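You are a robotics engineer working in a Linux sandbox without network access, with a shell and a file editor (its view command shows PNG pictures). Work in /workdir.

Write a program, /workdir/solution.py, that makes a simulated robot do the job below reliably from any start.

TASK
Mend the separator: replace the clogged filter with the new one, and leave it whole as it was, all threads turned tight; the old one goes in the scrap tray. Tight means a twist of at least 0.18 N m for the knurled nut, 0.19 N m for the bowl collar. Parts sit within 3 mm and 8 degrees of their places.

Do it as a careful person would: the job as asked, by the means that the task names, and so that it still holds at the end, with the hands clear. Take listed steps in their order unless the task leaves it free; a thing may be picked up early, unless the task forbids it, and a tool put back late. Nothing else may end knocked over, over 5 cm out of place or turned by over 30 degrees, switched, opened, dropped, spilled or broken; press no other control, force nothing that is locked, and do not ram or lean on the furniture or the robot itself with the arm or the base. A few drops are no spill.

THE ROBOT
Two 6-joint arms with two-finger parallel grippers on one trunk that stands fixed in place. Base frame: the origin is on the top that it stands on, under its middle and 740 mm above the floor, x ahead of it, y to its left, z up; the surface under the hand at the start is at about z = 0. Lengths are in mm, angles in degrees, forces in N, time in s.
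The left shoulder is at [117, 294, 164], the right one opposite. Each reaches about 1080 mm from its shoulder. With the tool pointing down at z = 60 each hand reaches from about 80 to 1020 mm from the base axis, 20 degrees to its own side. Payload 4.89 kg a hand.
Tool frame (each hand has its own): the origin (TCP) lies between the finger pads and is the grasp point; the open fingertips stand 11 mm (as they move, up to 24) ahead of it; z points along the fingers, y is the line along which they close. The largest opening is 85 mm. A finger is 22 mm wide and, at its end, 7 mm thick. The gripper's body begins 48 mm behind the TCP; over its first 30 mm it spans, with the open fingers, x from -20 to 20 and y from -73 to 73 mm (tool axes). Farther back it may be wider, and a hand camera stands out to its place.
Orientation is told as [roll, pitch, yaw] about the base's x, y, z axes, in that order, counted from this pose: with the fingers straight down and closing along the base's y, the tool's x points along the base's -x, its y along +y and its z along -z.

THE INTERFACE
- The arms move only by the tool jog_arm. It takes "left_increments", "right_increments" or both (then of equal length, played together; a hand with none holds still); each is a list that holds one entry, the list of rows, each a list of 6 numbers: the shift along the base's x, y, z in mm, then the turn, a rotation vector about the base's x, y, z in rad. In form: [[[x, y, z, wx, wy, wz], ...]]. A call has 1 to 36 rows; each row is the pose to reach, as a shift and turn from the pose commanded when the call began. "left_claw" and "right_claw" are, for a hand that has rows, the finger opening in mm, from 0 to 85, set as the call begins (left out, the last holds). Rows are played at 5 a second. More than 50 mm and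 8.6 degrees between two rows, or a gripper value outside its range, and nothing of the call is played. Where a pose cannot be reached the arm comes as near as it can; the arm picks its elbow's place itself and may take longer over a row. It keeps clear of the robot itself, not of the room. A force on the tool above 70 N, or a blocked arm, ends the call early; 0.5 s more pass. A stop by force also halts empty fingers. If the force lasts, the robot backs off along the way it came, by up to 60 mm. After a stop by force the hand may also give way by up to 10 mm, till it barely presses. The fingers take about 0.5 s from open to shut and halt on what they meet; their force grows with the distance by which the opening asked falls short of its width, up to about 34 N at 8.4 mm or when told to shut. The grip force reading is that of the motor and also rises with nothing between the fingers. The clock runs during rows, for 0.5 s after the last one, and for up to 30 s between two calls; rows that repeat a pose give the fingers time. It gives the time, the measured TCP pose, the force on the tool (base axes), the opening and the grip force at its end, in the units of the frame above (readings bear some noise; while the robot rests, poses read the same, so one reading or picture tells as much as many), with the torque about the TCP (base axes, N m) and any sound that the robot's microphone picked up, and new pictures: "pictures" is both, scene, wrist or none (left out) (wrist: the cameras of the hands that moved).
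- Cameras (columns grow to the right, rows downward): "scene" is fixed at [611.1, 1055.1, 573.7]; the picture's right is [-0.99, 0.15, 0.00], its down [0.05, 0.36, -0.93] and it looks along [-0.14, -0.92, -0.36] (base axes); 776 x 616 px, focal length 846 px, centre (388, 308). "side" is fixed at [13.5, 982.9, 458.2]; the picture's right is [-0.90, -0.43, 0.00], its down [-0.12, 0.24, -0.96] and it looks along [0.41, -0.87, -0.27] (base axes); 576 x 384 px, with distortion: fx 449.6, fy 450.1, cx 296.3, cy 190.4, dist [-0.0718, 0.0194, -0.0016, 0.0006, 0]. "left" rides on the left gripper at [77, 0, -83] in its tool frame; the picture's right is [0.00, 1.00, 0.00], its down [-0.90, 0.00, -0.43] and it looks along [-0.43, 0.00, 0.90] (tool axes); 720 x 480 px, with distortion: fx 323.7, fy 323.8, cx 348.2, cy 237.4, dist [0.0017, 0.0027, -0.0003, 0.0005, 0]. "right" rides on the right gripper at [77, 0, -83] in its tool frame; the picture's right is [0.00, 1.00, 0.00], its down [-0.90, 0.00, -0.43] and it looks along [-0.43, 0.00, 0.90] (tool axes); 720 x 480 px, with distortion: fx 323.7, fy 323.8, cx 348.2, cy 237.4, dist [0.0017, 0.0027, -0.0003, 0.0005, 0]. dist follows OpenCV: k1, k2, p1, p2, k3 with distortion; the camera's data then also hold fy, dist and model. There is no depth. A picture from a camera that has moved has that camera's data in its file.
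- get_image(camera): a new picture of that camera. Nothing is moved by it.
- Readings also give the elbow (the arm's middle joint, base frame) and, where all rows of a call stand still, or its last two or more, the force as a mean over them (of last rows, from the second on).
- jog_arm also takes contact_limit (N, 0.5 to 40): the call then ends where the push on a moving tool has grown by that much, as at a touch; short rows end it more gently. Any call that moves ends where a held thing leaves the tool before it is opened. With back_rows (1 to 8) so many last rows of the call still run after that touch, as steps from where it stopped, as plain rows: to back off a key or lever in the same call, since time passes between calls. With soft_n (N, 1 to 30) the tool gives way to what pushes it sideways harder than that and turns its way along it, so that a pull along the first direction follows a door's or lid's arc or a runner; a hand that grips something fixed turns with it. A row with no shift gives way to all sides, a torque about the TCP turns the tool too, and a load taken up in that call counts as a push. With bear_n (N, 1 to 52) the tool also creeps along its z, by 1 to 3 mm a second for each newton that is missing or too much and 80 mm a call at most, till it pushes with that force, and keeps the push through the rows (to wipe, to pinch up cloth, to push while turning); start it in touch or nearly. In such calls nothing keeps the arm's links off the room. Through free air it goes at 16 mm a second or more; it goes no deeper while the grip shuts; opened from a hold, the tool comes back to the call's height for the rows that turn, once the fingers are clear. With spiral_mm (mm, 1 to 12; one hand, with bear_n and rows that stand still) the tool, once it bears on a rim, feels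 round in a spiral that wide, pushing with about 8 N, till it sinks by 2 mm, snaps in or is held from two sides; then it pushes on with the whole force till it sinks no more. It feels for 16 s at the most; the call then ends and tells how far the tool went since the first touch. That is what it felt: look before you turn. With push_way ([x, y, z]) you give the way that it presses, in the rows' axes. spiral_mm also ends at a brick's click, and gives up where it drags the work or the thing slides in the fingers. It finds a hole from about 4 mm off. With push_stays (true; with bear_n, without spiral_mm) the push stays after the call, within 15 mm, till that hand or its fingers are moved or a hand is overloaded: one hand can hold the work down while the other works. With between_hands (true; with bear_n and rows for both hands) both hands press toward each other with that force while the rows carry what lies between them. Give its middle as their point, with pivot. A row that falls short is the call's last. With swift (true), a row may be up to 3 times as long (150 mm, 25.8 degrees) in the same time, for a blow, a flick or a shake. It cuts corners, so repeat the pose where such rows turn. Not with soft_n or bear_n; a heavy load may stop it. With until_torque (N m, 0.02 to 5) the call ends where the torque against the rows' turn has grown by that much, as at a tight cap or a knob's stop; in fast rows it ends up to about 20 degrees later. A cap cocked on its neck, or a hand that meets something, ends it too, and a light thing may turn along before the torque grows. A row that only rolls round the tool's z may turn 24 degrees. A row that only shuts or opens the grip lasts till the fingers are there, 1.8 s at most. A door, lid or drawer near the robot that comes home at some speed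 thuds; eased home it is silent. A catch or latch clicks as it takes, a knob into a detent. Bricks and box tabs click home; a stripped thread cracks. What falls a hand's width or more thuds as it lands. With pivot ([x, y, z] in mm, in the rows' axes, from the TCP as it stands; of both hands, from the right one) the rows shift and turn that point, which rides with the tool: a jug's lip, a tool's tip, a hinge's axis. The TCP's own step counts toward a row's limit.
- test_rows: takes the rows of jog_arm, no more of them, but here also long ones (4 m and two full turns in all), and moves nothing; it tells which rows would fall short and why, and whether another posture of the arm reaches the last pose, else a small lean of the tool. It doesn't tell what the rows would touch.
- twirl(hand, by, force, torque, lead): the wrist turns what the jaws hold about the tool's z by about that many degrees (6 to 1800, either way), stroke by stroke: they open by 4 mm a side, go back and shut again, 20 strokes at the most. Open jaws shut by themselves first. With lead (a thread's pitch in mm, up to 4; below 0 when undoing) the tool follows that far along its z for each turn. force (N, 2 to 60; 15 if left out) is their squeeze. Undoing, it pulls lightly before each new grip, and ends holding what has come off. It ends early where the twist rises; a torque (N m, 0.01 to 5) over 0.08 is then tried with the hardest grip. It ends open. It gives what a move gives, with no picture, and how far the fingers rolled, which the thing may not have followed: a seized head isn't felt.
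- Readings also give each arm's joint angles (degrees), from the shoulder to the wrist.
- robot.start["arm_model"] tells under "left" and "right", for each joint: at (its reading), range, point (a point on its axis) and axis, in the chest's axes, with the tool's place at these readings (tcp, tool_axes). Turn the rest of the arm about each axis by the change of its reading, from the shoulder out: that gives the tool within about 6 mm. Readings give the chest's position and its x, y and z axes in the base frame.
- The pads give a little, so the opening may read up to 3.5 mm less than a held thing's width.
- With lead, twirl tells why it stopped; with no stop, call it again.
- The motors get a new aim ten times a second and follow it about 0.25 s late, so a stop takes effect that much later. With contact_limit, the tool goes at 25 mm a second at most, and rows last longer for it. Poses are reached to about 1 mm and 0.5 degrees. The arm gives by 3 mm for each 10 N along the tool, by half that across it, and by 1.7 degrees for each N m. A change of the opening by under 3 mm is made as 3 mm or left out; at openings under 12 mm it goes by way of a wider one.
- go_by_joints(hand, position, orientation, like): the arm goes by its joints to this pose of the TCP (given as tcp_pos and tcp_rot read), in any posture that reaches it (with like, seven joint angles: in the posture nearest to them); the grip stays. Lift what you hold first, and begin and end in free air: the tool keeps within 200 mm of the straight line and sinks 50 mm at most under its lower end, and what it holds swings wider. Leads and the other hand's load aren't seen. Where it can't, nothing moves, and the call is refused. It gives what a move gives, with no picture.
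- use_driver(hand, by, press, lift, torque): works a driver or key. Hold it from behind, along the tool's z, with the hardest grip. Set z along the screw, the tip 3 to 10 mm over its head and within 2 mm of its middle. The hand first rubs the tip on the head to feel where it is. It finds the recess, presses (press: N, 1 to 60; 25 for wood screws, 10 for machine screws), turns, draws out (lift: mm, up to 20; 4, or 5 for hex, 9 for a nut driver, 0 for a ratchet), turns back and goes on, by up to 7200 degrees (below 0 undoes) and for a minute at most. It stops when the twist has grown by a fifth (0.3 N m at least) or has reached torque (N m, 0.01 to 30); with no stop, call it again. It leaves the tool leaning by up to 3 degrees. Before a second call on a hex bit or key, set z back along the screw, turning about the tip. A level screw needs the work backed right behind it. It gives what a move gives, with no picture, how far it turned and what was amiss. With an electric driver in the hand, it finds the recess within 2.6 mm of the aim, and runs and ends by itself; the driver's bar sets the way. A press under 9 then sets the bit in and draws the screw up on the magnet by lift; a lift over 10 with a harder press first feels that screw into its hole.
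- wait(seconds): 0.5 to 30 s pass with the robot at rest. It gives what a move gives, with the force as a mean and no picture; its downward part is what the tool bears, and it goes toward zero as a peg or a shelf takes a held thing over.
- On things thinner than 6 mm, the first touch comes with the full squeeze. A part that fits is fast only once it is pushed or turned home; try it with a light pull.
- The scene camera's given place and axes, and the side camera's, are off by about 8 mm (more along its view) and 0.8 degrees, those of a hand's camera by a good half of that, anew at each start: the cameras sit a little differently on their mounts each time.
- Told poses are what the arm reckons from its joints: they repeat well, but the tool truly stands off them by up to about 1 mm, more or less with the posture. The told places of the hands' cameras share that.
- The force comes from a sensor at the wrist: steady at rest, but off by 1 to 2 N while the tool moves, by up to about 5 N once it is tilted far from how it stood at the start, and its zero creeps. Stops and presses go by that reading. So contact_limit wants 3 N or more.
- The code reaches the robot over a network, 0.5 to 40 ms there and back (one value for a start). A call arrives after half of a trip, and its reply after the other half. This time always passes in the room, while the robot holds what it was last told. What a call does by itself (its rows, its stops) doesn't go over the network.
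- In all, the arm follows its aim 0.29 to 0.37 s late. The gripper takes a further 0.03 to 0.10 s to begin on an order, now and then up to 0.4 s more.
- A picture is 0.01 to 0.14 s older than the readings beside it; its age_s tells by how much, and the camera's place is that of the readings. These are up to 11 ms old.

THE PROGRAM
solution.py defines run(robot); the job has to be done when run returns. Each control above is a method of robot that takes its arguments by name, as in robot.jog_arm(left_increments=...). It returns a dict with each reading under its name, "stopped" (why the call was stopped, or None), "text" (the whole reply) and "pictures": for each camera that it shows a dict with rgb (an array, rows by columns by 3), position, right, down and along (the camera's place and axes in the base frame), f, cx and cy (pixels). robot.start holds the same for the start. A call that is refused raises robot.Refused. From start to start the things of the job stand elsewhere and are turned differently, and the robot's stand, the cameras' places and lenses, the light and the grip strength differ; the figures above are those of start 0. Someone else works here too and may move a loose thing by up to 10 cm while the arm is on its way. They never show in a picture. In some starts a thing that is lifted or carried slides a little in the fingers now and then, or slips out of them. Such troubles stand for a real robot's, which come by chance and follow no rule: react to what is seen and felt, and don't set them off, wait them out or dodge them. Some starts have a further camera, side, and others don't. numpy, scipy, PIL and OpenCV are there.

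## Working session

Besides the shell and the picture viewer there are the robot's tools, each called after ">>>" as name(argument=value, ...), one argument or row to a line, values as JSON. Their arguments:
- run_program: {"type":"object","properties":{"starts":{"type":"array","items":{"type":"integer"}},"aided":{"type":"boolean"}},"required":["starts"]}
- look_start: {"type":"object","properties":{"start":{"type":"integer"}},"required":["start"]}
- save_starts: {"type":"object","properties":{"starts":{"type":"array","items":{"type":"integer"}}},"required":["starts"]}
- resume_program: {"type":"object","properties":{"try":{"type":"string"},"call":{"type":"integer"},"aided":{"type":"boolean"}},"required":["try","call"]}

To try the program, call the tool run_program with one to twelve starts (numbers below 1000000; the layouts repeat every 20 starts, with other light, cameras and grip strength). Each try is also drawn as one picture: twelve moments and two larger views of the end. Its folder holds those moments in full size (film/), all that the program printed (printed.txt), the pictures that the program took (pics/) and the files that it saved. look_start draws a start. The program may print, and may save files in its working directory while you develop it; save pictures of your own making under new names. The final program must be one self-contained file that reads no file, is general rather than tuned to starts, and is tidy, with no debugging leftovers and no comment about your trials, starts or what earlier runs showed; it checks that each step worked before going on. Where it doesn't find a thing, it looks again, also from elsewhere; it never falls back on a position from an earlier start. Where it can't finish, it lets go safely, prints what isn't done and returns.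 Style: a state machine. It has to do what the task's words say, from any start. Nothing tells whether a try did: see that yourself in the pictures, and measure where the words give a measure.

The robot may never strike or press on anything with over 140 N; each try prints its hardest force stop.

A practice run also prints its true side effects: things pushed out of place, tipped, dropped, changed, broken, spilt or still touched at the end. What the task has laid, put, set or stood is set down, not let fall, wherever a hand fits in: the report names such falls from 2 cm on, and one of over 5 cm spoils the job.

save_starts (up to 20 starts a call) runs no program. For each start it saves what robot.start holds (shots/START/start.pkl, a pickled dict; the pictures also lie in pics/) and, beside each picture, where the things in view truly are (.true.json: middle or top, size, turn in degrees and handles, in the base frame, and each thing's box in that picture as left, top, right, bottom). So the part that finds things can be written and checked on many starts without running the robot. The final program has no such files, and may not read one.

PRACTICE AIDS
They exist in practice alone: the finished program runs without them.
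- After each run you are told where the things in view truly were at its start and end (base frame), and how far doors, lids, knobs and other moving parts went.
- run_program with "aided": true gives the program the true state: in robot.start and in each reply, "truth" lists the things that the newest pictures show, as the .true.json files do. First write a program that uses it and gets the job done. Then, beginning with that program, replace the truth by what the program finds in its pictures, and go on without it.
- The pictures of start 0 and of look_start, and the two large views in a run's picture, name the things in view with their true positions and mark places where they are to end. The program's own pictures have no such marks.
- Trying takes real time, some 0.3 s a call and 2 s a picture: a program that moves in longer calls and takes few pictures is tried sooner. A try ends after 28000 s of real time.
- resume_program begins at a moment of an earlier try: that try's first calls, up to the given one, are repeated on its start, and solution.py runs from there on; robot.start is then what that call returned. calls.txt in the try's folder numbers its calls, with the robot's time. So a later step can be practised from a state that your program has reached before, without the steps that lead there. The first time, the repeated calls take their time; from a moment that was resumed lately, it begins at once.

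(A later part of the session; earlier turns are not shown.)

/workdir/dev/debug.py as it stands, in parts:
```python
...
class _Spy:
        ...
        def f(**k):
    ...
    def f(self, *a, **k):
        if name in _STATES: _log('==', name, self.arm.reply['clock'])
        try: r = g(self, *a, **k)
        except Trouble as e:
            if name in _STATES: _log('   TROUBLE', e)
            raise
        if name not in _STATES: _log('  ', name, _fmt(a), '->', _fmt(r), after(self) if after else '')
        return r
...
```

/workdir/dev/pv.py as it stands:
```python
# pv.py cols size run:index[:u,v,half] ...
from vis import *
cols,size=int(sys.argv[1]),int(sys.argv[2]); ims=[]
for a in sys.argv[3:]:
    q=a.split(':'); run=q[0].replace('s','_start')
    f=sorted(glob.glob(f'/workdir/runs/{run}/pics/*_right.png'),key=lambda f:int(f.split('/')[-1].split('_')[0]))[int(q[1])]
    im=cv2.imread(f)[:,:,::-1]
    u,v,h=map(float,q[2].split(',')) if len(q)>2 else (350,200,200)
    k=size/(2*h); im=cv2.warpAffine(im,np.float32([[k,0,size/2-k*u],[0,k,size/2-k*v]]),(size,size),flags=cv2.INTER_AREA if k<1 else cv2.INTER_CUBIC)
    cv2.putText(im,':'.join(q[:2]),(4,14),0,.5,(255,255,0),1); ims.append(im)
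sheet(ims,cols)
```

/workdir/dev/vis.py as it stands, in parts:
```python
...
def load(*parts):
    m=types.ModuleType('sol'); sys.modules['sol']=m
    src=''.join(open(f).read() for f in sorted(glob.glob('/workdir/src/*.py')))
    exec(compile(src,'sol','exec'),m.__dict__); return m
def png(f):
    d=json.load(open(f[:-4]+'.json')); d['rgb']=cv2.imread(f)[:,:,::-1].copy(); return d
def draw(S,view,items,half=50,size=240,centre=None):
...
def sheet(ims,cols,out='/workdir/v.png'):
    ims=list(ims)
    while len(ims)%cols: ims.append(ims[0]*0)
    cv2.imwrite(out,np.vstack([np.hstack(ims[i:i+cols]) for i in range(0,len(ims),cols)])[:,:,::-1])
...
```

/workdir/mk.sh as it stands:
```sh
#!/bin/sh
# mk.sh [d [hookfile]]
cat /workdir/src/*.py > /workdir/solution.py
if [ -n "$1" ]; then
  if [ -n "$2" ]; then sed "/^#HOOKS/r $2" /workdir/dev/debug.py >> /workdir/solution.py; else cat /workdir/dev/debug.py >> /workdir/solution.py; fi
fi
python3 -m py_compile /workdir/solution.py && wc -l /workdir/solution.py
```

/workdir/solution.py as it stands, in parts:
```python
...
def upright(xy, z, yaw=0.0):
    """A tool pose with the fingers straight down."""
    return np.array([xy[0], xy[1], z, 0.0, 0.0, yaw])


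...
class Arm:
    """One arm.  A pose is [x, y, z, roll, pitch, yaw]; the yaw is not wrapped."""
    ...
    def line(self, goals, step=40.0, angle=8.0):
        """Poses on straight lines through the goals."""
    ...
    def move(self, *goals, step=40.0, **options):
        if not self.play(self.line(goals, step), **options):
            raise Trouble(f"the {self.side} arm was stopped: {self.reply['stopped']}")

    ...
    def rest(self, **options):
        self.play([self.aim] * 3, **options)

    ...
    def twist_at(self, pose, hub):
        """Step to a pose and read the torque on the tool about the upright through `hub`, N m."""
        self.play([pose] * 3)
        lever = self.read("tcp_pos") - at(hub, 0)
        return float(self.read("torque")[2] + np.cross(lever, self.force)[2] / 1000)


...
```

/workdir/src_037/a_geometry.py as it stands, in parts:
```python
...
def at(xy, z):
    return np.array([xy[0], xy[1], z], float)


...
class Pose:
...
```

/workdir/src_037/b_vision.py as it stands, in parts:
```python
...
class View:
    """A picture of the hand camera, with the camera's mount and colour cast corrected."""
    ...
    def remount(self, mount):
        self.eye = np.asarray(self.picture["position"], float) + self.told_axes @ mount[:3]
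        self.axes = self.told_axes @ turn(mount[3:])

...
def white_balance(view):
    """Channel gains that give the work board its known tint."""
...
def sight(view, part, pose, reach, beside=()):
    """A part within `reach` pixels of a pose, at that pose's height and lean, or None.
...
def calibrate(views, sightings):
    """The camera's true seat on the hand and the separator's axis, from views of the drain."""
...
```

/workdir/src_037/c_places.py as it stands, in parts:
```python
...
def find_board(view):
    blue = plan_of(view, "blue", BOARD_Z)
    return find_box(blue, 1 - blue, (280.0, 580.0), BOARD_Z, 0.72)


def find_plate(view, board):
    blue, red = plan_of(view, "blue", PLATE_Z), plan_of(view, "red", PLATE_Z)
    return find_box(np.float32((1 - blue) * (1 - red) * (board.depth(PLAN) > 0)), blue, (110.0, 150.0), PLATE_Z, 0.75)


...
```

View /workdir/v.png

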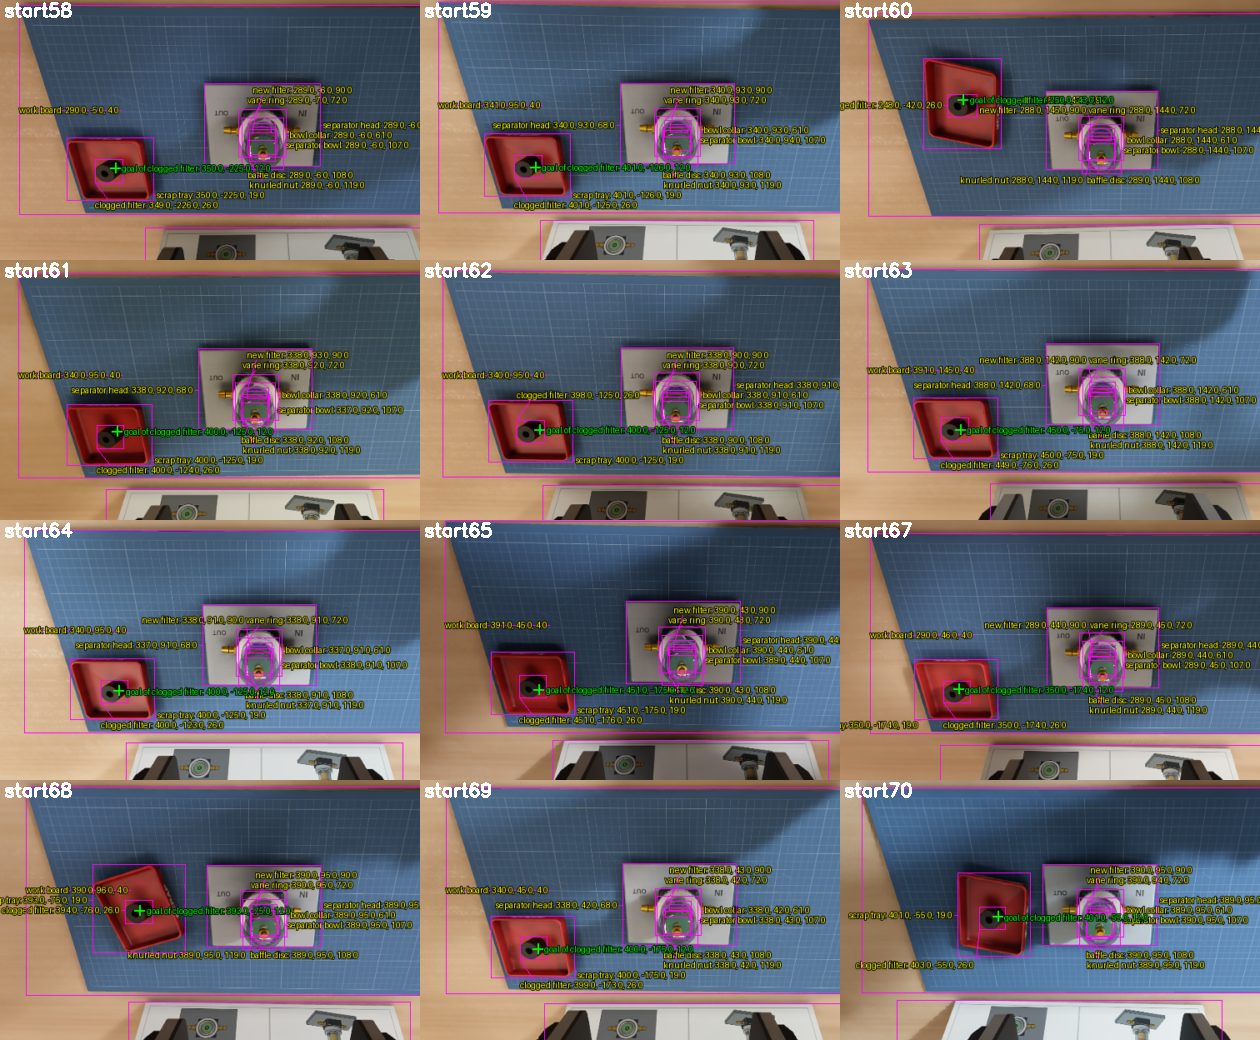

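>>> run_program(
  starts=[104726,215391,338452,471833,529074,660215,713896,842557,957103,31410,27187,8000],
)

```text
start 104726: the program ran to its end; ended at 1007 s after 491 calls; force stops 0; side effects: none; picture: runs/038_start104726/film.png
truly, at the start (base frame, mm): vane ring middle [390.0, -5.0, 72.0], turned -90.0 degrees; new filter middle [330.0, -136.0, 22.0], turned 45.0 degrees; baffle disc middle [390.0, -5.0, 108.0], turned -86.0 degrees; separator bowl middle [390.0, -5.0, 108.0], turned -90.0 degrees; knurled nut middle [390.0, -5.0, 119.0], turned -90.0 degrees; bowl collar middle [390.0, -5.0, 62.0], turned -90.0 degrees; clogged filter middle [390.0, -5.0, 90.0], turned -90.0 degrees; trap scrap top [450.0, -225.0, 12.0], turned -90.0 degrees; scrap tray middle [450.0, -225.0, 19.0], turned -90.0 degrees; separator leaflet middle [655.0, -3.0, 133.0], turned -91.0 degrees; separator head middle [390.0, -5.0, 68.0], turned -90.0 degrees; work board middle [390.0, -5.0, 4.0], turned -90.0 degrees
truly, at the end (base frame, mm): vane ring middle [390.0, -5.0, 72.0], turned -91.0 degrees; new filter middle [390.0, -5.0, 90.0], turned 43.0 degrees; baffle disc middle [390.0, -5.0, 108.0], turned -36.0 degrees; separator bowl middle [390.0, -5.0, 107.0], turned -90.0 degrees; knurled nut middle [390.0, -5.0, 119.0], turned -19.0 degrees; bowl collar middle [390.0, -5.0, 61.0], turned -14.0 degrees; clogged filter middle [448.0, -224.0, 26.0], turned -90.0 degrees; trap scrap top [451.0, -224.0, 12.0], turned -90.0 degrees; separator head middle [390.0, -5.0, 68.0], turned -90.0 degrees; work board middle [391.0, -4.0, 4.0], turned -90.0 degrees; separator leaflet middle [655.0, -3.0, 133.0], turned -91.0 degrees; scrap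 tray middle [451.0, -224.0, 19.0], turned -90.0 degrees
In remove_baffle: the part has slipped from the fingers
The knurled nut is tight at 0.39 N m.
The bowl collar is tight at 0.51 N m.
The separator is mended and the clogged filter is in the scrap tray.

start 215391: the program ran to its end; ended at 1049 s after 528 calls; force stops 0; side effects: none; picture: runs/038_start215391/film.png
truly, at the start (base frame, mm): vane ring middle [390.0, -5.0, 72.0], turned -90.0 degrees; new filter middle [262.0, -165.0, 22.0], turned 124.0 degrees; baffle disc middle [390.0, -5.0, 108.0], turned -86.0 degrees; separator bowl middle [390.0, -5.0, 108.0], turned -90.0 degrees; knurled nut middle [390.0, -5.0, 119.0], turned -90.0 degrees; bowl collar middle [390.0, -5.0, 62.0], turned -90.0 degrees; clogged filter middle [390.0, -5.0, 90.0], turned -90.0 degrees; trap scrap top [349.0, -173.0, 12.0], turned -8.0 degrees; separator leaflet middle [643.0, 4.0, 133.0], turned -90.0 degrees; separator head middle [390.0, -5.0, 68.0], turned -90.0 degrees; work board middle [390.0, -5.0, 4.0], turned -90.0 degrees; scrap tray middle [349.0, -173.0, 19.0], turned -8.0 degrees
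truly, at the end (base frame, mm): vane ring middle [390.0, -7.0, 72.0], turned -92.0 degrees; new filter middle [389.0, -7.0, 90.0], turned 120.0 degrees; baffle disc middle [390.0, -7.0, 108.0], turned -76.0 degrees; separator bowl middle [389.0, -7.0, 107.0], turned -91.0 degrees; knurled nut middle [389.0, -7.0, 119.0], turned -12.0 degrees; bowl collar middle [389.0, -7.0, 61.0], turned -25.0 degrees; clogged filter middle [349.0, -174.0, 26.0], turned -90.0 degrees; trap scrap top [349.0, -173.0, 12.0], turned -8.0 degrees; separator head middle [389.0, -7.0, 68.0], turned -91.0 degrees; work board middle [390.0, -5.0, 4.0], turned -90.0 degrees; separator leaflet middle [643.0, 4.0, 133.0], turned -90.0 degrees; scrap tray middle [349.0, -173.0, 19.0], turned -8.0 degrees
In prepare: the camera cannot be calibrated on the separator
In prepare: the camera cannot be calibrated on the separator
In prepare: the camera cannot be calibrated on the separator
The knurled nut is tight at 0.36 N m.
The bowl collar is tight at 0.44 N m.
The separator is mended and the clogged filter is in the scrap tray.

start 338452: the program ran to its end; ended at 930 s after 465 calls; force stops 0; side effects: none; picture: runs/038_start338452/film.png
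truly, at the start (base frame, mm): vane ring middle [390.0, -5.0, 72.0], turned -90.0 degrees; new filter middle [267.0, -151.0, 22.0], turned 170.0 degrees; baffle disc middle [390.0, -5.0, 108.0], turned -86.0 degrees; separator bowl middle [390.0, -5.0, 108.0], turned -90.0 degrees; knurled nut middle [390.0, -5.0, 119.0], turned -90.0 degrees; bowl collar middle [390.0, -5.0, 62.0], turned -90.0 degrees; clogged filter middle [390.0, -5.0, 90.0], turned -90.0 degrees; trap scrap top [450.0, -225.0, 12.0], turned -90.0 degrees; scrap tray middle [450.0, -225.0, 19.0], turned -90.0 degrees; separator leaflet middle [655.0, -20.0, 133.0], turned -89.0 degrees; separator head middle [390.0, -5.0, 68.0], turned -90.0 degrees; work board middle [390.0, -5.0, 4.0], turned -90.0 degrees
truly, at the end (base frame, mm): vane ring middle [389.0, -6.0, 72.0], turned -92.0 degrees; new filter middle [389.0, -7.0, 90.0], turned 165.0 degrees; baffle disc middle [389.0, -7.0, 108.0], turned -75.0 degrees; separator bowl middle [389.0, -6.0, 107.0], turned -91.0 degrees; knurled nut middle [389.0, -6.0, 119.0], turned -14.0 degrees; bowl collar middle [389.0, -6.0, 61.0], turned -25.0 degrees; clogged filter middle [449.0, -225.0, 26.0], turned -90.0 degrees; trap scrap top [450.0, -225.0, 12.0], turned -90.0 degrees; separator head middle [389.0, -6.0, 68.0], turned -90.0 degrees; work board middle [390.0, -5.0, 4.0], turned -90.0 degrees; separator leaflet middle [655.0, -20.0, 133.0], turned -89.0 degrees; scrap tray middle [450.0, -225.0, 19.0], turned -90.0 degrees
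The knurled nut is tight at 0.32 N m.
The bowl collar is tight at 0.42 N m.
The separator is mended and the clogged filter is in the scrap tray.

start 471833: the program ran to its end; ended at 963 s after 463 calls; force stops 0; side effects: none; picture: runs/038_start471833/film.png
truly, at the start (base frame, mm): vane ring middle [340.0, 95.0, 72.0], turned -90.0 degrees; new filter middle [239.0, -124.0, 22.0], turned 157.0 degrees; baffle disc middle [340.0, 95.0, 108.0], turned -86.0 degrees; separator bowl middle [340.0, 95.0, 108.0], turned -90.0 degrees; knurled nut middle [340.0, 95.0, 119.0], turned -90.0 degrees; bowl collar middle [340.0, 95.0, 62.0], turned -90.0 degrees; clogged filter middle [340.0, 95.0, 90.0], turned -90.0 degrees; trap scrap top [338.0, -85.0, 12.0], turned 102.0 degrees; separator leaflet middle [602.0, 64.0, 133.0], turned -92.0 degrees; scrap tray middle [338.0, -85.0, 19.0], turned 102.0 degrees; separator head middle [340.0, 95.0, 68.0], turned -90.0 degrees; work board middle [340.0, 95.0, 4.0], turned -90.0 degrees
truly, at the end (base frame, mm): vane ring middle [339.0, 93.0, 72.0], turned -92.0 degrees; new filter middle [340.0, 93.0, 90.0], turned 155.0 degrees; baffle disc middle [340.0, 93.0, 108.0], turned -88.0 degrees; separator bowl middle [339.0, 94.0, 107.0], turned -91.0 degrees; knurled nut middle [339.0, 93.0, 119.0], turned 2.0 degrees; bowl collar middle [339.0, 93.0, 61.0], turned -35.0 degrees; clogged filter middle [337.0, -86.0, 26.0], turned -90.0 degrees; trap scrap top [338.0, -85.0, 12.0], turned 102.0 degrees; separator head middle [339.0, 93.0, 68.0], turned -90.0 degrees; work board middle [340.0, 95.0, 4.0], turned -90.0 degrees; separator leaflet middle [602.0, 64.0, 133.0], turned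 -92.0 degrees; scrap tray middle [338.0, -85.0, 19.0], turned 102.0 degrees
The knurled nut is tight at 0.41 N m.
The bowl collar is tight at 0.47 N m.
The separator is mended and the clogged filter is in the scrap tray.

start 529074: the program ran to its end; ended at 972 s after 485 calls; force stops 0; side effects: none; picture: runs/038_start529074/film.png
truly, at the start (base frame, mm): vane ring middle [390.0, 45.0, 72.0], turned -90.0 degrees; new filter middle [304.0, 74.0, 22.0], turned -99.0 degrees; baffle disc middle [390.0, 45.0, 108.0], turned -86.0 degrees; separator bowl middle [390.0, 45.0, 108.0], turned -90.0 degrees; knurled nut middle [390.0, 45.0, 119.0], turned -90.0 degrees; bowl collar middle [390.0, 45.0, 62.0], turned -90.0 degrees; clogged filter middle [390.0, 45.0, 90.0], turned -90.0 degrees; trap scrap top [450.0, -175.0, 12.0], turned -90.0 degrees; scrap tray middle [450.0, -175.0, 19.0], turned -90.0 degrees; separator leaflet middle [653.0, 19.0, 133.0], turned -91.0 degrees; separator head middle [390.0, 45.0, 68.0], turned -90.0 degrees; work board middle [390.0, 45.0, 4.0], turned -90.0 degrees
truly, at the end (base frame, mm): vane ring middle [387.0, 41.0, 72.0], turned -92.0 degrees; new filter middle [386.0, 42.0, 90.0], turned -105.0 degrees; baffle disc middle [386.0, 42.0, 108.0], turned -44.0 degrees; separator bowl middle [387.0, 42.0, 107.0], turned -89.0 degrees; knurled nut middle [387.0, 42.0, 119.0], turned 146.0 degrees; bowl collar middle [387.0, 42.0, 61.0], turned -18.0 degrees; clogged filter middle [449.0, -176.0, 26.0], turned -90.0 degrees; trap scrap top [450.0, -175.0, 12.0], turned -90.0 degrees; separator head middle [387.0, 42.0, 68.0], turned -90.0 degrees; work board middle [390.0, 45.0,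 4.0], turned -90.0 degrees; separator leaflet middle [653.0, 19.0, 133.0], turned -91.0 degrees; scrap tray middle [450.0, -175.0, 19.0], turned -90.0 degrees
In remove_nut: the part has slipped from the fingers
The knurled nut is tight at 0.39 N m.
The bowl collar is tight at 0.65 N m.
The separator is mended and the clogged filter is in the scrap tray.

start 660215: the program ran to its end; ended at 919 s after 454 calls; force stops 0; side effects: none; picture: runs/038_start660215/film.png
truly, at the start (base frame, mm): vane ring middle [390.0, 45.0, 72.0], turned -90.0 degrees; new filter middle [286.0, -51.0, 22.0], turned 47.0 degrees; baffle disc middle [390.0, 45.0, 108.0], turned -86.0 degrees; separator bowl middle [390.0, 45.0, 108.0], turned -90.0 degrees; knurled nut middle [390.0, 45.0, 119.0], turned -90.0 degrees; bowl collar middle [390.0, 45.0, 62.0], turned -90.0 degrees; clogged filter middle [390.0, 45.0, 90.0], turned -90.0 degrees; trap scrap top [450.0, -175.0, 12.0], turned -90.0 degrees; scrap tray middle [450.0, -175.0, 19.0], turned -90.0 degrees; separator leaflet middle [645.0, 30.0, 133.0], turned -89.0 degrees; separator head middle [390.0, 45.0, 68.0], turned -90.0 degrees; work board middle [390.0, 45.0, 4.0], turned -90.0 degrees
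truly, at the end (base frame, mm): vane ring middle [387.0, 42.0, 72.0], turned -92.0 degrees; new filter middle [386.0, 42.0, 90.0], turned 44.0 degrees; baffle disc middle [387.0, 42.0, 108.0], turned -90.0 degrees; separator bowl middle [387.0, 42.0, 107.0], turned -90.0 degrees; knurled nut middle [387.0, 42.0, 119.0], turned 2.0 degrees; bowl collar middle [387.0, 42.0, 61.0], turned -20.0 degrees; clogged filter middle [450.0, -176.0, 26.0], turned -96.0 degrees; trap scrap top [450.0, -174.0, 12.0], turned -90.0 degrees; separator head middle [387.0, 42.0, 68.0], turned -90.0 degrees; work board middle [390.0, 46.0, 4.0], turned -90.0 degrees; separator leaflet middle [645.0, 30.0, 133.0], turned -89.0 degrees; scrap tray middle [450.0, -174.0, 19.0], turned -90.0 degrees
The knurled nut is tight at 0.36 N m.
The bowl collar is tight at 0.46 N m.
The separator is mended and the clogged filter is in the scrap tray.

start 713896: the program ran to its end; ended at 995 s after 481 calls; force stops 0; side effects: none; picture: runs/038_start713896/film.png
truly, at the start (base frame, mm): vane ring middle [340.0, 95.0, 72.0], turned -90.0 degrees; new filter middle [234.0, 53.0, 22.0], turned -95.0 degrees; baffle disc middle [340.0, 95.0, 108.0], turned -86.0 degrees; separator bowl middle [340.0, 95.0, 108.0], turned -90.0 degrees; knurled nut middle [340.0, 95.0, 119.0], turned -90.0 degrees; bowl collar middle [340.0, 95.0, 62.0], turned -90.0 degrees; clogged filter middle [340.0, 95.0, 90.0], turned -90.0 degrees; trap scrap top [400.0, -125.0, 12.0], turned -90.0 degrees; separator leaflet middle [600.0, 82.0, 133.0], turned -88.0 degrees; scrap tray middle [400.0, -125.0, 19.0], turned -90.0 degrees; separator head middle [340.0, 95.0, 68.0], turned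 -90.0 degrees; work board middle [340.0, 95.0, 4.0], turned -90.0 degrees
truly, at the end (base frame, mm): vane ring middle [340.0, 94.0, 72.0], turned -92.0 degrees; new filter middle [340.0, 94.0, 90.0], turned -99.0 degrees; baffle disc middle [340.0, 95.0, 108.0], turned -46.0 degrees; separator bowl middle [339.0, 95.0, 107.0], turned -91.0 degrees; knurled nut middle [339.0, 94.0, 119.0], turned 35.0 degrees; bowl collar middle [339.0, 94.0, 61.0], turned -16.0 degrees; clogged filter middle [400.0, -124.0, 26.0], turned -91.0 degrees; trap scrap top [400.0, -124.0, 12.0], turned -90.0 degrees; separator head middle [339.0, 94.0, 68.0], turned -90.0 degrees; work board middle [340.0, 96.0, 4.0], turned -90.0 degrees; separator leaflet middle [600.0, 82.0, 133.0], turned -88.0 degrees; scrap tray middle [400.0, -124.0, 19.0], turned -90.0 degrees
The knurled nut is tight at 0.41 N m.
The bowl collar is tight at 0.57 N m.
The separator is mended and the clogged filter is in the scrap tray.

start 842557: the program ran to its end; ended at 917 s after 464 calls; force stops 0; side effects: none; picture: runs/038_start842557/film.png
truly, at the start (base frame, mm): vane ring middle [390.0, 45.0, 72.0], turned -90.0 degrees; new filter middle [335.0, -134.0, 22.0], turned 95.0 degrees; baffle disc middle [390.0, 45.0, 108.0], turned -86.0 degrees; separator bowl middle [390.0, 45.0, 108.0], turned -90.0 degrees; knurled nut middle [390.0, 45.0, 119.0], turned -90.0 degrees; bowl collar middle [390.0, 45.0, 62.0], turned -90.0 degrees; clogged filter middle [390.0, 45.0, 90.0], turned -90.0 degrees; trap scrap top [450.0, -175.0, 12.0], turned -90.0 degrees; separator leaflet middle [650.0, 45.0, 133.0], turned -90.0 degrees; scrap tray middle [450.0, -175.0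, 19.0], turned -90.0 degrees; separator head middle [390.0, 45.0, 68.0], turned -90.0 degrees; work board middle [390.0, 45.0, 4.0], turned -90.0 degrees
truly, at the end (base frame, mm): vane ring middle [388.0, 44.0, 72.0], turned -91.0 degrees; new filter middle [388.0, 44.0, 90.0], turned 95.0 degrees; baffle disc middle [389.0, 44.0, 108.0], turned -75.0 degrees; separator bowl middle [389.0, 45.0, 107.0], turned -90.0 degrees; knurled nut middle [389.0, 44.0, 119.0], turned -14.0 degrees; bowl collar middle [389.0, 44.0, 61.0], turned -16.0 degrees; clogged filter middle [449.0, -175.0, 26.0], turned -90.0 degrees; trap scrap top [450.0, -175.0, 12.0], turned -90.0 degrees; separator head middle [389.0, 44.0, 68.0], turned -90.0 degrees; work board middle [390.0, 45.0, 4.0], turned -90.0 degrees; separator leaflet middle [650.0, 45.0, 133.0], turned -90.0 degrees; scrap tray middle [450.0, -175.0, 19.0], turned -90.0 degrees
The knurled nut is tight at 0.40 N m.
The bowl collar is tight at 0.67 N m.
The separator is mended and the clogged filter is in the scrap tray.

start 957103: the program ran to its end; ended at 969 s after 483 calls; force stops 0; side effects: none; picture: runs/038_start957103/film.png
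truly, at the start (base frame, mm): vane ring middle [390.0, 145.0, 72.0], turned -90.0 degrees; new filter middle [236.0, -40.0, 18.0], turned 125.0 degrees; baffle disc middle [390.0, 145.0, 108.0], turned -85.0 degrees; separator bowl middle [390.0, 145.0, 108.0], turned -90.0 degrees; knurled nut middle [390.0, 145.0, 119.0], turned -90.0 degrees; bowl collar middle [390.0, 145.0, 62.0], turned -90.0 degrees; clogged filter middle [390.0, 145.0, 90.0], turned -90.0 degrees; trap scrap top [450.0, -75.0, 12.0], turned -90.0 degrees; scrap tray middle [450.0, -75.0, 19.0], turned -90.0 degrees; separator leaflet middle [653.0, 172.0, 133.0], turned -90.0 degrees; separator head middle [390.0, 145.0, 68.0], turned -90.0 degrees; work board middle [390.0, 145.0, 4.0], turned -90.0 degrees
truly, at the end (base frame, mm): vane ring middle [387.0, 141.0, 72.0], turned -92.0 degrees; new filter middle [387.0, 141.0, 90.0], turned 125.0 degrees; baffle disc middle [387.0, 141.0, 108.0], turned -88.0 degrees; separator bowl middle [387.0, 141.0, 107.0], turned -90.0 degrees; knurled nut middle [387.0, 141.0, 119.0], turned 30.0 degrees; bowl collar middle [387.0, 141.0, 61.0], turned -21.0 degrees; clogged filter middle [449.0, -76.0, 26.0], turned -91.0 degrees; trap scrap top [450.0, -75.0, 12.0], turned -90.0 degrees; separator head middle [387.0, 141.0, 68.0], turned -90.0 degrees; work board middle [390.0, 145.0, 4.0], turned -90.0 degrees; separator leaflet middle [653.0, 172.0, 133.0], turned -90.0 degrees; scrap tray middle [450.0, -75.0, 19.0], turned -90.0 degrees
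The knurled nut is tight at 0.34 N m.
The bowl collar is tight at 0.49 N m.
The separator is mended and the clogged filter is in the scrap tray.

start 31410: the program ran to its end; ended at 918 s after 462 calls; force stops 0; side effects: none; picture: runs/038_start31410/film.png
truly, at the start (base frame, mm): vane ring middle [390.0, 95.0, 72.0], turned -90.0 degrees; new filter middle [235.0, -36.0, 17.0], turned -73.0 degrees; baffle disc middle [390.0, 95.0, 108.0], turned -85.0 degrees; separator bowl middle [390.0, 95.0, 108.0], turned -90.0 degrees; knurled nut middle [390.0, 95.0, 119.0], turned -90.0 degrees; bowl collar middle [390.0, 95.0, 62.0], turned -90.0 degrees; clogged filter middle [390.0, 95.0, 90.0], turned -90.0 degrees; trap scrap top [401.0, -56.0, 12.0], turned 169.0 degrees; separator leaflet middle [648.0, 58.0, 133.0], turned -91.0 degrees; scrap tray middle [401.0, -56.0, 19.0], turned 169.0 degrees; separator head middle [390.0, 95.0, 68.0], turned -90.0 degrees; work board middle [390.0, 95.0, 4.0], turned -90.0 degrees
truly, at the end (base frame, mm): vane ring middle [387.0, 92.0, 72.0], turned -92.0 degrees; new filter middle [388.0, 92.0, 90.0], turned -78.0 degrees; baffle disc middle [388.0, 91.0, 108.0], turned -87.0 degrees; separator bowl middle [386.0, 92.0, 107.0], turned -91.0 degrees; knurled nut middle [387.0, 92.0, 119.0], turned 63.0 degrees; bowl collar middle [387.0, 92.0, 61.0], turned -22.0 degrees; clogged filter middle [400.0, -56.0, 26.0], turned -90.0 degrees; trap scrap top [400.0, -56.0, 12.0], turned 169.0 degrees; separator head middle [387.0, 92.0, 68.0], turned -91.0 degrees; work board middle [389.0, 95.0, 4.0], turned -90.0 degrees; scrap tray middle [400.0, -56.0, 19.0], turned 169.0 degrees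; separator leaflet middle [648.0, 58.0, 133.0], turned -91.0 degrees
The knurled nut is tight at 0.37 N m.
The bowl collar is tight at 0.55 N m.
The separator is mended and the clogged filter is in the scrap tray.

start 27187: the program ran to its end; ended at 905 s after 456 calls; force stops 0; side effects: none; picture: runs/038_start27187/film.png
truly, at the start (base frame, mm): vane ring middle [290.0, 45.0, 72.0], turned -90.0 degrees; new filter middle [192.0, 33.0, 22.0], turned 151.0 degrees; baffle disc middle [290.0, 45.0, 108.0], turned -86.0 degrees; separator bowl middle [290.0, 45.0, 108.0], turned -90.0 degrees; knurled nut middle [290.0, 45.0, 119.0], turned -90.0 degrees; bowl collar middle [290.0, 45.0, 62.0], turned -90.0 degrees; clogged filter middle [290.0, 45.0, 90.0], turned -90.0 degrees; trap scrap top [350.0, -175.0, 12.0], turned -90.0 degrees; scrap tray middle [350.0, -175.0, 19.0], turned -90.0 degrees; separator leaflet middle [556.0, 58.0, 133.0], turned -91.0 degrees; separator head middle [290.0, 45.0, 68.0], turned -90.0 degrees
truly, at the end (base frame, mm): vane ring middle [290.0, 45.0, 72.0], turned -91.0 degrees; new filter middle [289.0, 44.0, 90.0], turned 149.0 degrees; baffle disc middle [289.0, 45.0, 108.0], turned -88.0 degrees; separator bowl middle [289.0, 45.0, 107.0], turned -90.0 degrees; knurled nut middle [289.0, 44.0, 119.0], turned 6.0 degrees; bowl collar middle [289.0, 44.0, 61.0], turned -9.0 degrees; clogged filter middle [350.0, -173.0, 26.0], turned -94.0 degrees; trap scrap top [350.0, -174.0, 12.0], turned -90.0 degrees; separator head middle [289.0, 44.0, 68.0], turned -90.0 degrees; work board middle [291.0, 46.0, 4.0], turned -90.0 degrees; separator leaflet middle [556.0, 58.0, 133.0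], turned -91.0 degrees; scrap tray middle [350.0, -174.0, 19.0], turned -90.0 degrees
The knurled nut is tight at 0.36 N m.
The bowl collar is tight at 0.71 N m.
The separator is mended and the clogged filter is in the scrap tray.

start 8000: the program ran to its end; ended at 1018 s after 533 calls; force stops 0; side effects: none; picture: runs/038_start8000/film.png
truly, at the start (base frame, mm): vane ring middle [290.0, 145.0, 72.0], turned -90.0 degrees; new filter middle [166.0, 42.0, 22.0], turned 57.0 degrees; baffle disc middle [290.0, 145.0, 108.0], turned -86.0 degrees; separator bowl middle [290.0, 145.0, 108.0], turned -90.0 degrees; knurled nut middle [290.0, 145.0, 119.0], turned -90.0 degrees; bowl collar middle [290.0, 145.0, 62.0], turned -90.0 degrees; clogged filter middle [290.0, 145.0, 90.0], turned -90.0 degrees; trap scrap top [251.0, -43.0, 12.0], turned 168.0 degrees; separator leaflet middle [551.0, 160.0, 133.0], turned -89.0 degrees; separator head middle [290.0, 145.0, 68.0], turned -90.0 degrees; work board middle [290.0, 145.0, 4.0], turned -90.0 degrees; scrap tray middle [251.0, -43.0, 19.0], turned 168.0 degrees
truly, at the end (base frame, mm): vane ring middle [288.0, 143.0, 72.0], turned -94.0 degrees; new filter middle [288.0, 142.0, 90.0], turned 58.0 degrees; baffle disc middle [288.0, 143.0, 108.0], turned -87.0 degrees; separator bowl middle [289.0, 143.0, 107.0], turned -89.0 degrees; knurled nut middle [289.0, 142.0, 119.0], turned 2.0 degrees; bowl collar middle [289.0, 142.0, 61.0], turned -8.0 degrees; clogged filter middle [252.0, -43.0, 26.0], turned -90.0 degrees; trap scrap top [251.0, -42.0, 12.0], turned 168.0 degrees; separator head middle [289.0, 142.0, 68.0], turned -90.0 degrees; work board middle [290.0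, 146.0, 4.0], turned -90.0 degrees; separator leaflet middle [551.0, 160.0, 133.0], turned -89.0 degrees; scrap tray middle [251.0, -42.0, 19.0], turned 168.0 degrees
In fit_baffle: the baffle disc does not go on
The knurled nut is tight at 0.34 N m.
The bowl collar is tight at 0.43 N m.
The separator is mended and the clogged filter is in the scrap tray.
```

```bash
cd /workdir && cat > dev/times.py <<'EOF'
import sys
L=[l.split() for l in open(f'/workdir/runs/{sys.argv[1]}/calls.txt')]; t=[float(l[1]) for l in L]
print(' '.join((f"[{i+1}]" if i%10==0 else '')+('t' if L[i][3]=='test_rows' else f"{t[i]-t[i-1]:.1f}") for i in range(int(sys.argv[2]),int(sys.argv[3]))))
EOF
python3 dev/times.py 038_start31410 280 350; cat dev/vis.py | head -40
```

```text
[281]1.8 4.3 1.4 4.3 1.8 4.3 1.4 4.6 1.8 4.2 [291]1.5 5.0 1.8 4.2 1.5 4.2 1.8 4.2 1.4 5.1 [301]1.8 4.2 1.4 4.7 1.4 4.2 1.6 4.4 1.2 1.4 [311]4.3 1.4 1.2 1.2 1.2 1.3 1.4 1.2 1.2 1.2 [321]3.3 1.2 3.2 1.2 t 1.8 1.3 t 3.2 1.2 [331]t 3.6 1.2 5.1 1.4 1.2 3.8 1.2 1.7 1.2 [341]1.0 7.9 1.8 1.4 1.6 3.2 1.2 3.3 1.2 1.1
import sys,pickle,glob,types,json
import numpy as np,cv2
def load(*parts):
    m=types.ModuleType('sol'); sys.modules['sol']=m
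    src=''.join(open(f).read() for f in sorted(glob.glob('/workdir/src/*.py')))
    exec(compile(src,'sol','exec'),m.__dict__); return m
def png(f):
    d=json.load(open(f[:-4]+'.json')); d['rgb']=cv2.imread(f)[:,:,::-1].copy(); return d
def draw(S,view,items,half=50,size=240,centre=None):
    part,pose=items[0]
    c=view.project(pose.point(part.middle)) if centre is None else np.array(centre,float)
    k=size/(2*half)
    M=np.float32([[k,0,size/2-k*c[0]],[0,k,size/2-k*c[1]]])
    im=cv2.warpAffine(view.picture['rgb'],M,(size,size),flags=cv2.INTER_CUBIC)
    for part,pose in items:
        for p in view.project(S.outline(part,pose,view.eye)[0]):
            q=(p-c)*k+size/2; cv2.circle(im,(int(q[0]*8),int(q[1]*8)),8,(255,0,255),-1,cv2.LINE_AA,3)
    return im
def sheet(ims,cols,out='/workdir/v.png'):
    ims=list(ims)
    while len(ims)%cols: ims.append(ims[0]*0)
    cv2.imwrite(out,np.vstack([np.hstack(ims[i:i+cols]) for i in range(0,len(ims),cols)])[:,:,::-1])
def runview(S,run,n):
    import re
    log=open(f'/workdir/runs/{run}/log.txt').read()
    m=re.findall(r'mount (\[.*?\]) gains (\[.*?\])',log)[-1]
    p=png(sorted(glob.glob(f'/workdir/runs/{run}/pics/*_right.png'),key=lambda f:int(f.split('/')[-1].split('_')[0]))[n])
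    v=S.View(p,np.array(eval(m[0])),eval(m[1]))
    # told tool pose from the camera's told pose
    C=np.array([[0,-0.9028,-0.4301],[1,0,0],[0,-0.4301,0.9028]])
    v.tool_axes=v.told_axes@C.T
    v.tcp=np.array(p['position'])-v.tool_axes@np.array([77,0,-83.])
    return v
```

```bash
cd /workdir && cat src/*.py > solution.py && cat >> solution.py <<'EOF'

def run(robot):
    arm = Arm(robot, "right"); hub = arm.aim[:2].copy(); print(arm.aim, arm.opening)
    def truth():
        r = robot.get_image(camera="right")
        return ' '.join(f"{t['name'][:7]} z{t['centre'][2]} y{t['yaw']:.0f}" for t in r['truth'] if t['name'] in ('knurled nut', 'baffle disc'))
    print(truth())
    arm.move(upright(hub, 139.5, 160)); idle = arm.twist_at(arm.aim, hub); arm.rest(claw=0.0); line = []
    for k, yaw in enumerate(range(156, -30, -4)):
        line.append(f"{arm.twist_at(upright(hub, 139.5, yaw), hub) - idle:.2f}")
        if k % 5 == 4: print(yaw, *line, truth()); line = []
EOF
```

```text
(no output)
```

>>> resume_program(
  try="038_start31410",
  call=318,
  aided=true,
)

```text
start 31410: the program ran to its end; ended at 716 s after 60 calls; force stops 0; side effects: trap nut is still touched; picture: runs/039_start31410/film.png
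truly, at the start (base frame, mm): vane ring middle [390.0, 95.0, 72.0], turned -90.0 degrees; new filter middle [235.0, -36.0, 17.0], turned -73.0 degrees; baffle disc middle [390.0, 95.0, 108.0], turned -85.0 degrees; separator bowl middle [390.0, 95.0, 108.0], turned -90.0 degrees; knurled nut middle [390.0, 95.0, 119.0], turned -90.0 degrees; bowl collar middle [390.0, 95.0, 62.0], turned -90.0 degrees; clogged filter middle [390.0, 95.0, 90.0], turned -90.0 degrees; trap scrap top [401.0, -56.0, 12.0], turned 169.0 degrees; separator leaflet middle [648.0, 58.0, 133.0], turned -91.0 degrees; scrap tray middle [401.0, -56.0, 19.0], turned 169.0 degrees; separator head middle [390.0, 95.0, 68.0], turned -90.0 degrees; work board middle [390.0, 95.0, 4.0], turned -90.0 degrees
truly, at the end (base frame, mm): vane ring middle [387.0, 93.0, 72.0], turned -95.0 degrees; new filter middle [388.0, 92.0, 90.0], turned -85.0 degrees; baffle disc middle [388.0, 92.0, 108.0], turned -99.0 degrees; separator bowl middle [392.0, 256.0, 54.0], turned -90.0 degrees; knurled nut middle [387.0, 93.0, 119.0], turned 51.0 degrees; bowl collar middle [392.0, 256.0, 18.0], turned 29.0 degrees; clogged filter middle [400.0, -56.0, 26.0], turned -90.0 degrees; trap scrap top [401.0, -56.0, 12.0], turned 169.0 degrees; separator head middle [387.0, 93.0, 68.0], turned -90.0 degrees; work board middle [390.0, 95.0, 4.0], turned -90.0 degrees; scrap tray middle [401.0, -56.0, 19.0], turned 169.0 degrees; separator leaflet middle [648.0, 58.0, 133.0], turned -91.0 degrees
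[ 3.874e+02  9.250e+01  1.395e+02 -2.000e-01 -1.000e-01  1.649e+02] 38.4
baffle  z108.0 y-87 knurled z119.0 y64
140 0.22 0.30 0.20 0.16 0.18 baffle  z108.0 y-88 knurled z119.0 y63
120 0.32 0.41 0.34 0.34 0.23 baffle  z108.0 y-90 knurled z119.0 y60
100 0.22 0.15 0.12 0.28 0.43 baffle  z108.0 y-91 knurled z119.0 y59
80 0.35 0.27 0.25 0.17 0.19 baffle  z108.0 y-93 knurled z119.0 y57
60 0.10 0.24 0.42 0.25 0.27 baffle  z108.0 y-94 knurled z119.0 y56
40 0.17 0.25 0.23 0.03 0.32 baffle  z108.0 y-95 knurled z119.0 y55
20 0.54 0.36 0.37 0.35 0.22 baffle  z108.0 y-96 knurled z119.0 y53
0 0.08 -0.00 0.20 0.25 0.46 baffle  z108.0 y-98 knurled z119.0 y52
-20 0.40 0.30 0.25 0.20 0.09 baffle  z108.0 y-98 knurled z119.0 y51
```

```bash
cd /workdir && ./mk.sh && cat > dev/t30.py <<'EOF'
from vis import *
S=load(); np.set_printoptions(precision=2,suppress=True,linewidth=200)
run='038_start215391'
fs=sorted(glob.glob(f'/workdir/runs/{run}/pics/*_right.png'),key=lambda f:int(f.split('/')[-1].split('_')[0]))[1:]
ims=[]
for a in range(4):
    P=[png(f) for f in fs[8*a:8*a+8]]
    g=S.white_balance(S.View(P[0])); v=S.View(P[0],None,g); b=S.find_board(v); hub=S.find_plate(v,b).centre
    views,ss=[],[]
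    for p in P[1:]:
        v=S.View(p,None,g)
        d=S.sight(v,S.BOWL,S.Pose(S.at(hub,62.5),S.UP),32,[(S.NUT,S.Pose(S.at(hub,113),S.UP))])
        if d: views.append(v); ss.append(d); hub=ss[0].foot[:2]
        if a in(0,3): ims.append(draw(S,v,[(S.BOWL,d or S.Pose(S.at(hub,62.5),S.UP))],half=30,size=170))
    print([(round(s.support,2)) for s in ss], S.calibrate(views,ss))
sheet(ims,7)
EOF
cd dev && python3 t30.py
```

```text
1646 /workdir/solution.py
[0.87, 0.75, 0.62, 0.65, 0.5, 0.88, 0.85] (array([ -6.02,  -3.21, -12.58,  -0.  ,   0.  ,  -0.01]), array([389.35,  -5.96]), array([0.08, 0.24, 0.15, 0.02, 4.11, 0.06, 0.06]))
[0.6, 0.75, 0.7, 0.5, 0.93, 0.86, 0.74] (array([ -5.55,  -3.05, -12.57,  -0.  ,   0.  ,  -0.01]), array([389.63,  -5.26]), array([ 0.25,  1.44,  0.61, 11.59,  0.09,  0.39,  0.12]))
[0.67, 0.7, 0.55, 0.89, 0.83, 0.75, 0.55] (array([ -5.34,  -2.28, -12.84,  -0.  ,   0.  ,  -0.01]), array([389.85,  -5.31]), array([0.18, 0.17, 3.84, 0.09, 0.11, 0.44, 0.36]))
[0.78, 0.53, 0.76, 0.91, 0.8] (array([ -4.  ,   0.84, -12.35,   0.01,   0.  ,  -0.01]), array([388.64,  -4.11]), array([0.01, 0.06, 0.12, 0.25, 0.24]))
```

View /workdir/v.png

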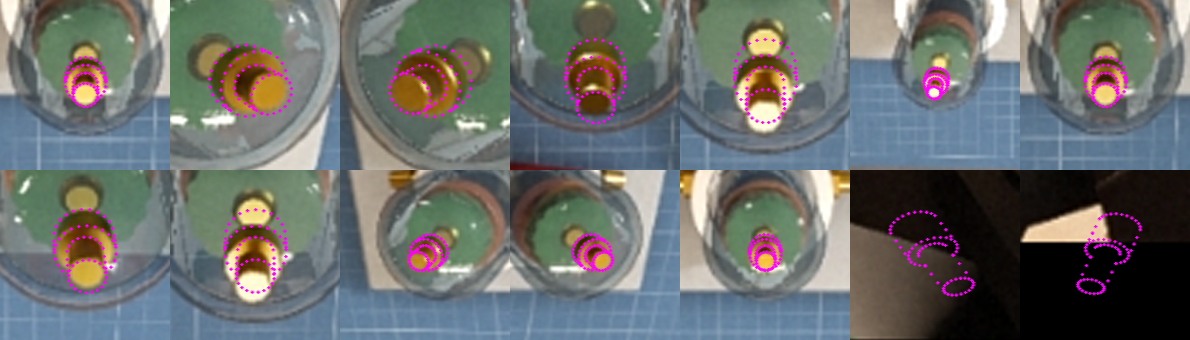

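```bash
cd /workdir && cat > dev/t30.py <<'EOF'
from vis import *
from multiprocessing import Pool
S=load(); np.set_printoptions(precision=1,suppress=True,linewidth=200)
def truehub(n):
    for f in glob.glob(f'/workdir/shots/{n%20}/pics/*.true.json'):
        j=json.load(open(f)); j=j if isinstance(j,list) else j.get('things',j)
        for t in j:
            if t['name']=='separator bowl': return np.array(t['centre'][:2])
def one(run):
    fs=sorted(glob.glob(f'{run}/pics/*_right.png'),key=lambda f:int(f.split('/')[-1].split('_')[0]))[1:10]
    P=[png(f) for f in fs]; n=next(i for i in range(5,9) if P[i]['right'][1]>.9)
    g=S.white_balance(S.View(P[0])); v=S.View(P[0],None,g); hub=S.find_plate(v,S.find_board(v)).centre
    views=[S.View(p,None,g) for p in P[1:n+1]]
    see=lambda v,r: S.sight(v,S.BOWL,S.Pose(S.at(hub,62.5),S.UP),r,[(S.NUT,S.Pose(S.at(hub,113),S.UP))])
    hub=see(views[0],32).foot[:2]; out=f"{run.split('/')[-1]} n{len(views)}"; T=truehub(int(run.split('start')[-1])); R=[]
    for r in (32,10,10):
        seen=[(v,d) for v in views if (d:=see(v,r))]
        m,hub,miss=S.calibrate(*zip(*seen))
        for v in views: v.remount(m)
        out+=f" | {len(seen)} e{np.linalg.norm(hub-T):.1f} m{np.sort(miss)[-2:]} s{np.mean([d.support for v,d in seen]):.2f} z{m[2]:.1f}"; R.append((np.linalg.norm(hub-T),miss.max(),len(seen)<len(views)))
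    return out,R
if __name__=='__main__':
    res=Pool(8).map(one,[r for b in sys.argv[1:] for r in sorted(glob.glob(f'/workdir/runs/{b}_start*'))])
    R=np.array([r for o,r in res]); print('mean',R.mean(0).round(2).tolist(),'max',R.max(0).round(2).tolist())
    for o,r in res:
        if np.max(r)>.7: print(o)
EOF
cd dev && python3 t30.py 026 031 037 038; cd ..; python3 dev/times.py 038_start8000 240 330; ls runs/038_start8000/pics | grep -c right.png;  cd dev; python3 pv.py 6 210 $(for i in 33 34 35 36 37 38 39 40 41 42 43 44 45 46 47 48 49 50; do echo 038s8000:$i:350,250,130; done)
```

```text
mean [[0.43, 0.44, 0.02], [0.42, 0.65, 0.0], [0.43, 0.45, 0.02]] max [[1.22, 4.1, 1.0], [1.18, 10.96, 0.0], [1.16, 5.82, 1.0]]
026_start41 n6 | 6 e0.5 m[0.4 0.7] s0.87 z6.8 | 6 e0.4 m[ 0.5 11. ] s0.84 z6.8 | 6 e0.5 m[0.6 5.8] s0.84 z6.9
026_start48 n6 | 6 e0.7 m[0.5 0.7] s0.86 z-8.2 | 6 e0.8 m[0.3 0.3] s0.91 z-8.3 | 6 e0.9 m[0.2 0.2] s0.91 z-8.3
026_start49 n5 | 5 e1.0 m[0.2 0.3] s0.89 z-5.3 | 5 e1.0 m[0.2 0.2] s0.93 z-5.5 | 5 e1.0 m[0.2 0.2] s0.92 z-5.5
031_start0 n5 | 5 e1.2 m[0.2 0.3] s0.89 z-5.0 | 5 e1.2 m[0.1 0.1] s0.91 z-5.1 | 5 e1.2 m[0.1 0.2] s0.91 z-5.1
031_start54 n5 | 5 e0.9 m[0.2 0.3] s0.91 z-0.7 | 5 e0.9 m[0.2 0.3] s0.91 z-0.7 | 5 e0.9 m[0.2 0.3] s0.91 z-0.7
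037_start62 n6 | 6 e1.0 m[0.2 0.3] s0.87 z-0.7 | 6 e1.0 m[0.2 0.3] s0.87 z-0.7 | 6 e0.8 m[0.2 0.3] s0.86 z-0.6
037_start63 n6 | 6 e1.0 m[0.2 0.2] s0.85 z-1.1 | 6 e1.0 m[0.2 0.3] s0.85 z-1.1 | 6 e1.0 m[0.2 0.3] s0.84 z-1.1
037_start65 n6 | 6 e0.6 m[0.3 0.7] s0.89 z1.2 | 6 e0.9 m[0.2 0.3] s0.89 z1.4 | 6 e0.6 m[0.3 0.7] s0.89 z1.2
038_start215391 n5 | 5 e1.2 m[0.3 4.1] s0.68 z-12.6 | 5 e0.3 m[0.2 0.2] s0.88 z-12.3 | 5 e0.8 m[0.1 0.2] s0.90 z-12.4
038_start27187 n6 | 6 e0.5 m[0.6 0.6] s0.82 z3.0 | 6 e0.4 m[0.6 0.8] s0.82 z3.2 | 6 e0.5 m[0.4 0.7] s0.82 z2.9
038_start338452 n6 | 6 e0.7 m[0.2 0.3] s0.88 z-1.2 | 6 e0.7 m[0.3 0.3] s0.88 z-1.2 | 6 e0.8 m[0.3 0.4] s0.89 z-1.3
038_start529074 n6 | 6 e0.1 m[0.8 0.8] s0.86 z3.8 | 6 e0.1 m[0.8 0.9] s0.91 z3.8 | 6 e0.1 m[0.8 0.9] s0.91 z3.8
038_start660215 n6 | 5 e0.3 m[0.2 0.2] s0.84 z0.8 | 6 e0.2 m[0.3 5.1] s0.78 z0.8 | 5 e0.3 m[0.2 0.2] s0.85 z0.8
[241]1.0 2.9 1.1 1.2 1.0 1.2 1.4 1.2 1.0 2.9 [251]1.2 1.2 1.0 1.2 1.3 1.3 1.0 1.3 1.1 1.0 [261]1.0 1.3 1.3 1.2 1.0 2.9 1.0 1.3 1.0 1.2 [271]1.3 1.2 1.1 1.3 1.1 1.0 1.1 1.2 1.3 1.2 [281]1.0 2.9 1.2 1.2 t t 2.4 1.2 3.1 1.2 [291]2.1 1.8 1.4 1.2 1.2 1.5 1.6 t 1.0 1.3 [301]t 3.6 1.2 t 4.0 1.2 2.5 1.4 1.2 3.2 [311]1.3 1.3 1.2 1.0 3.7 1.4 1.2 3.2 1.2 3.3 [321]1.2 t 1.4 1.2 t 3.6 1.2 t 3.2 1.2
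76
```

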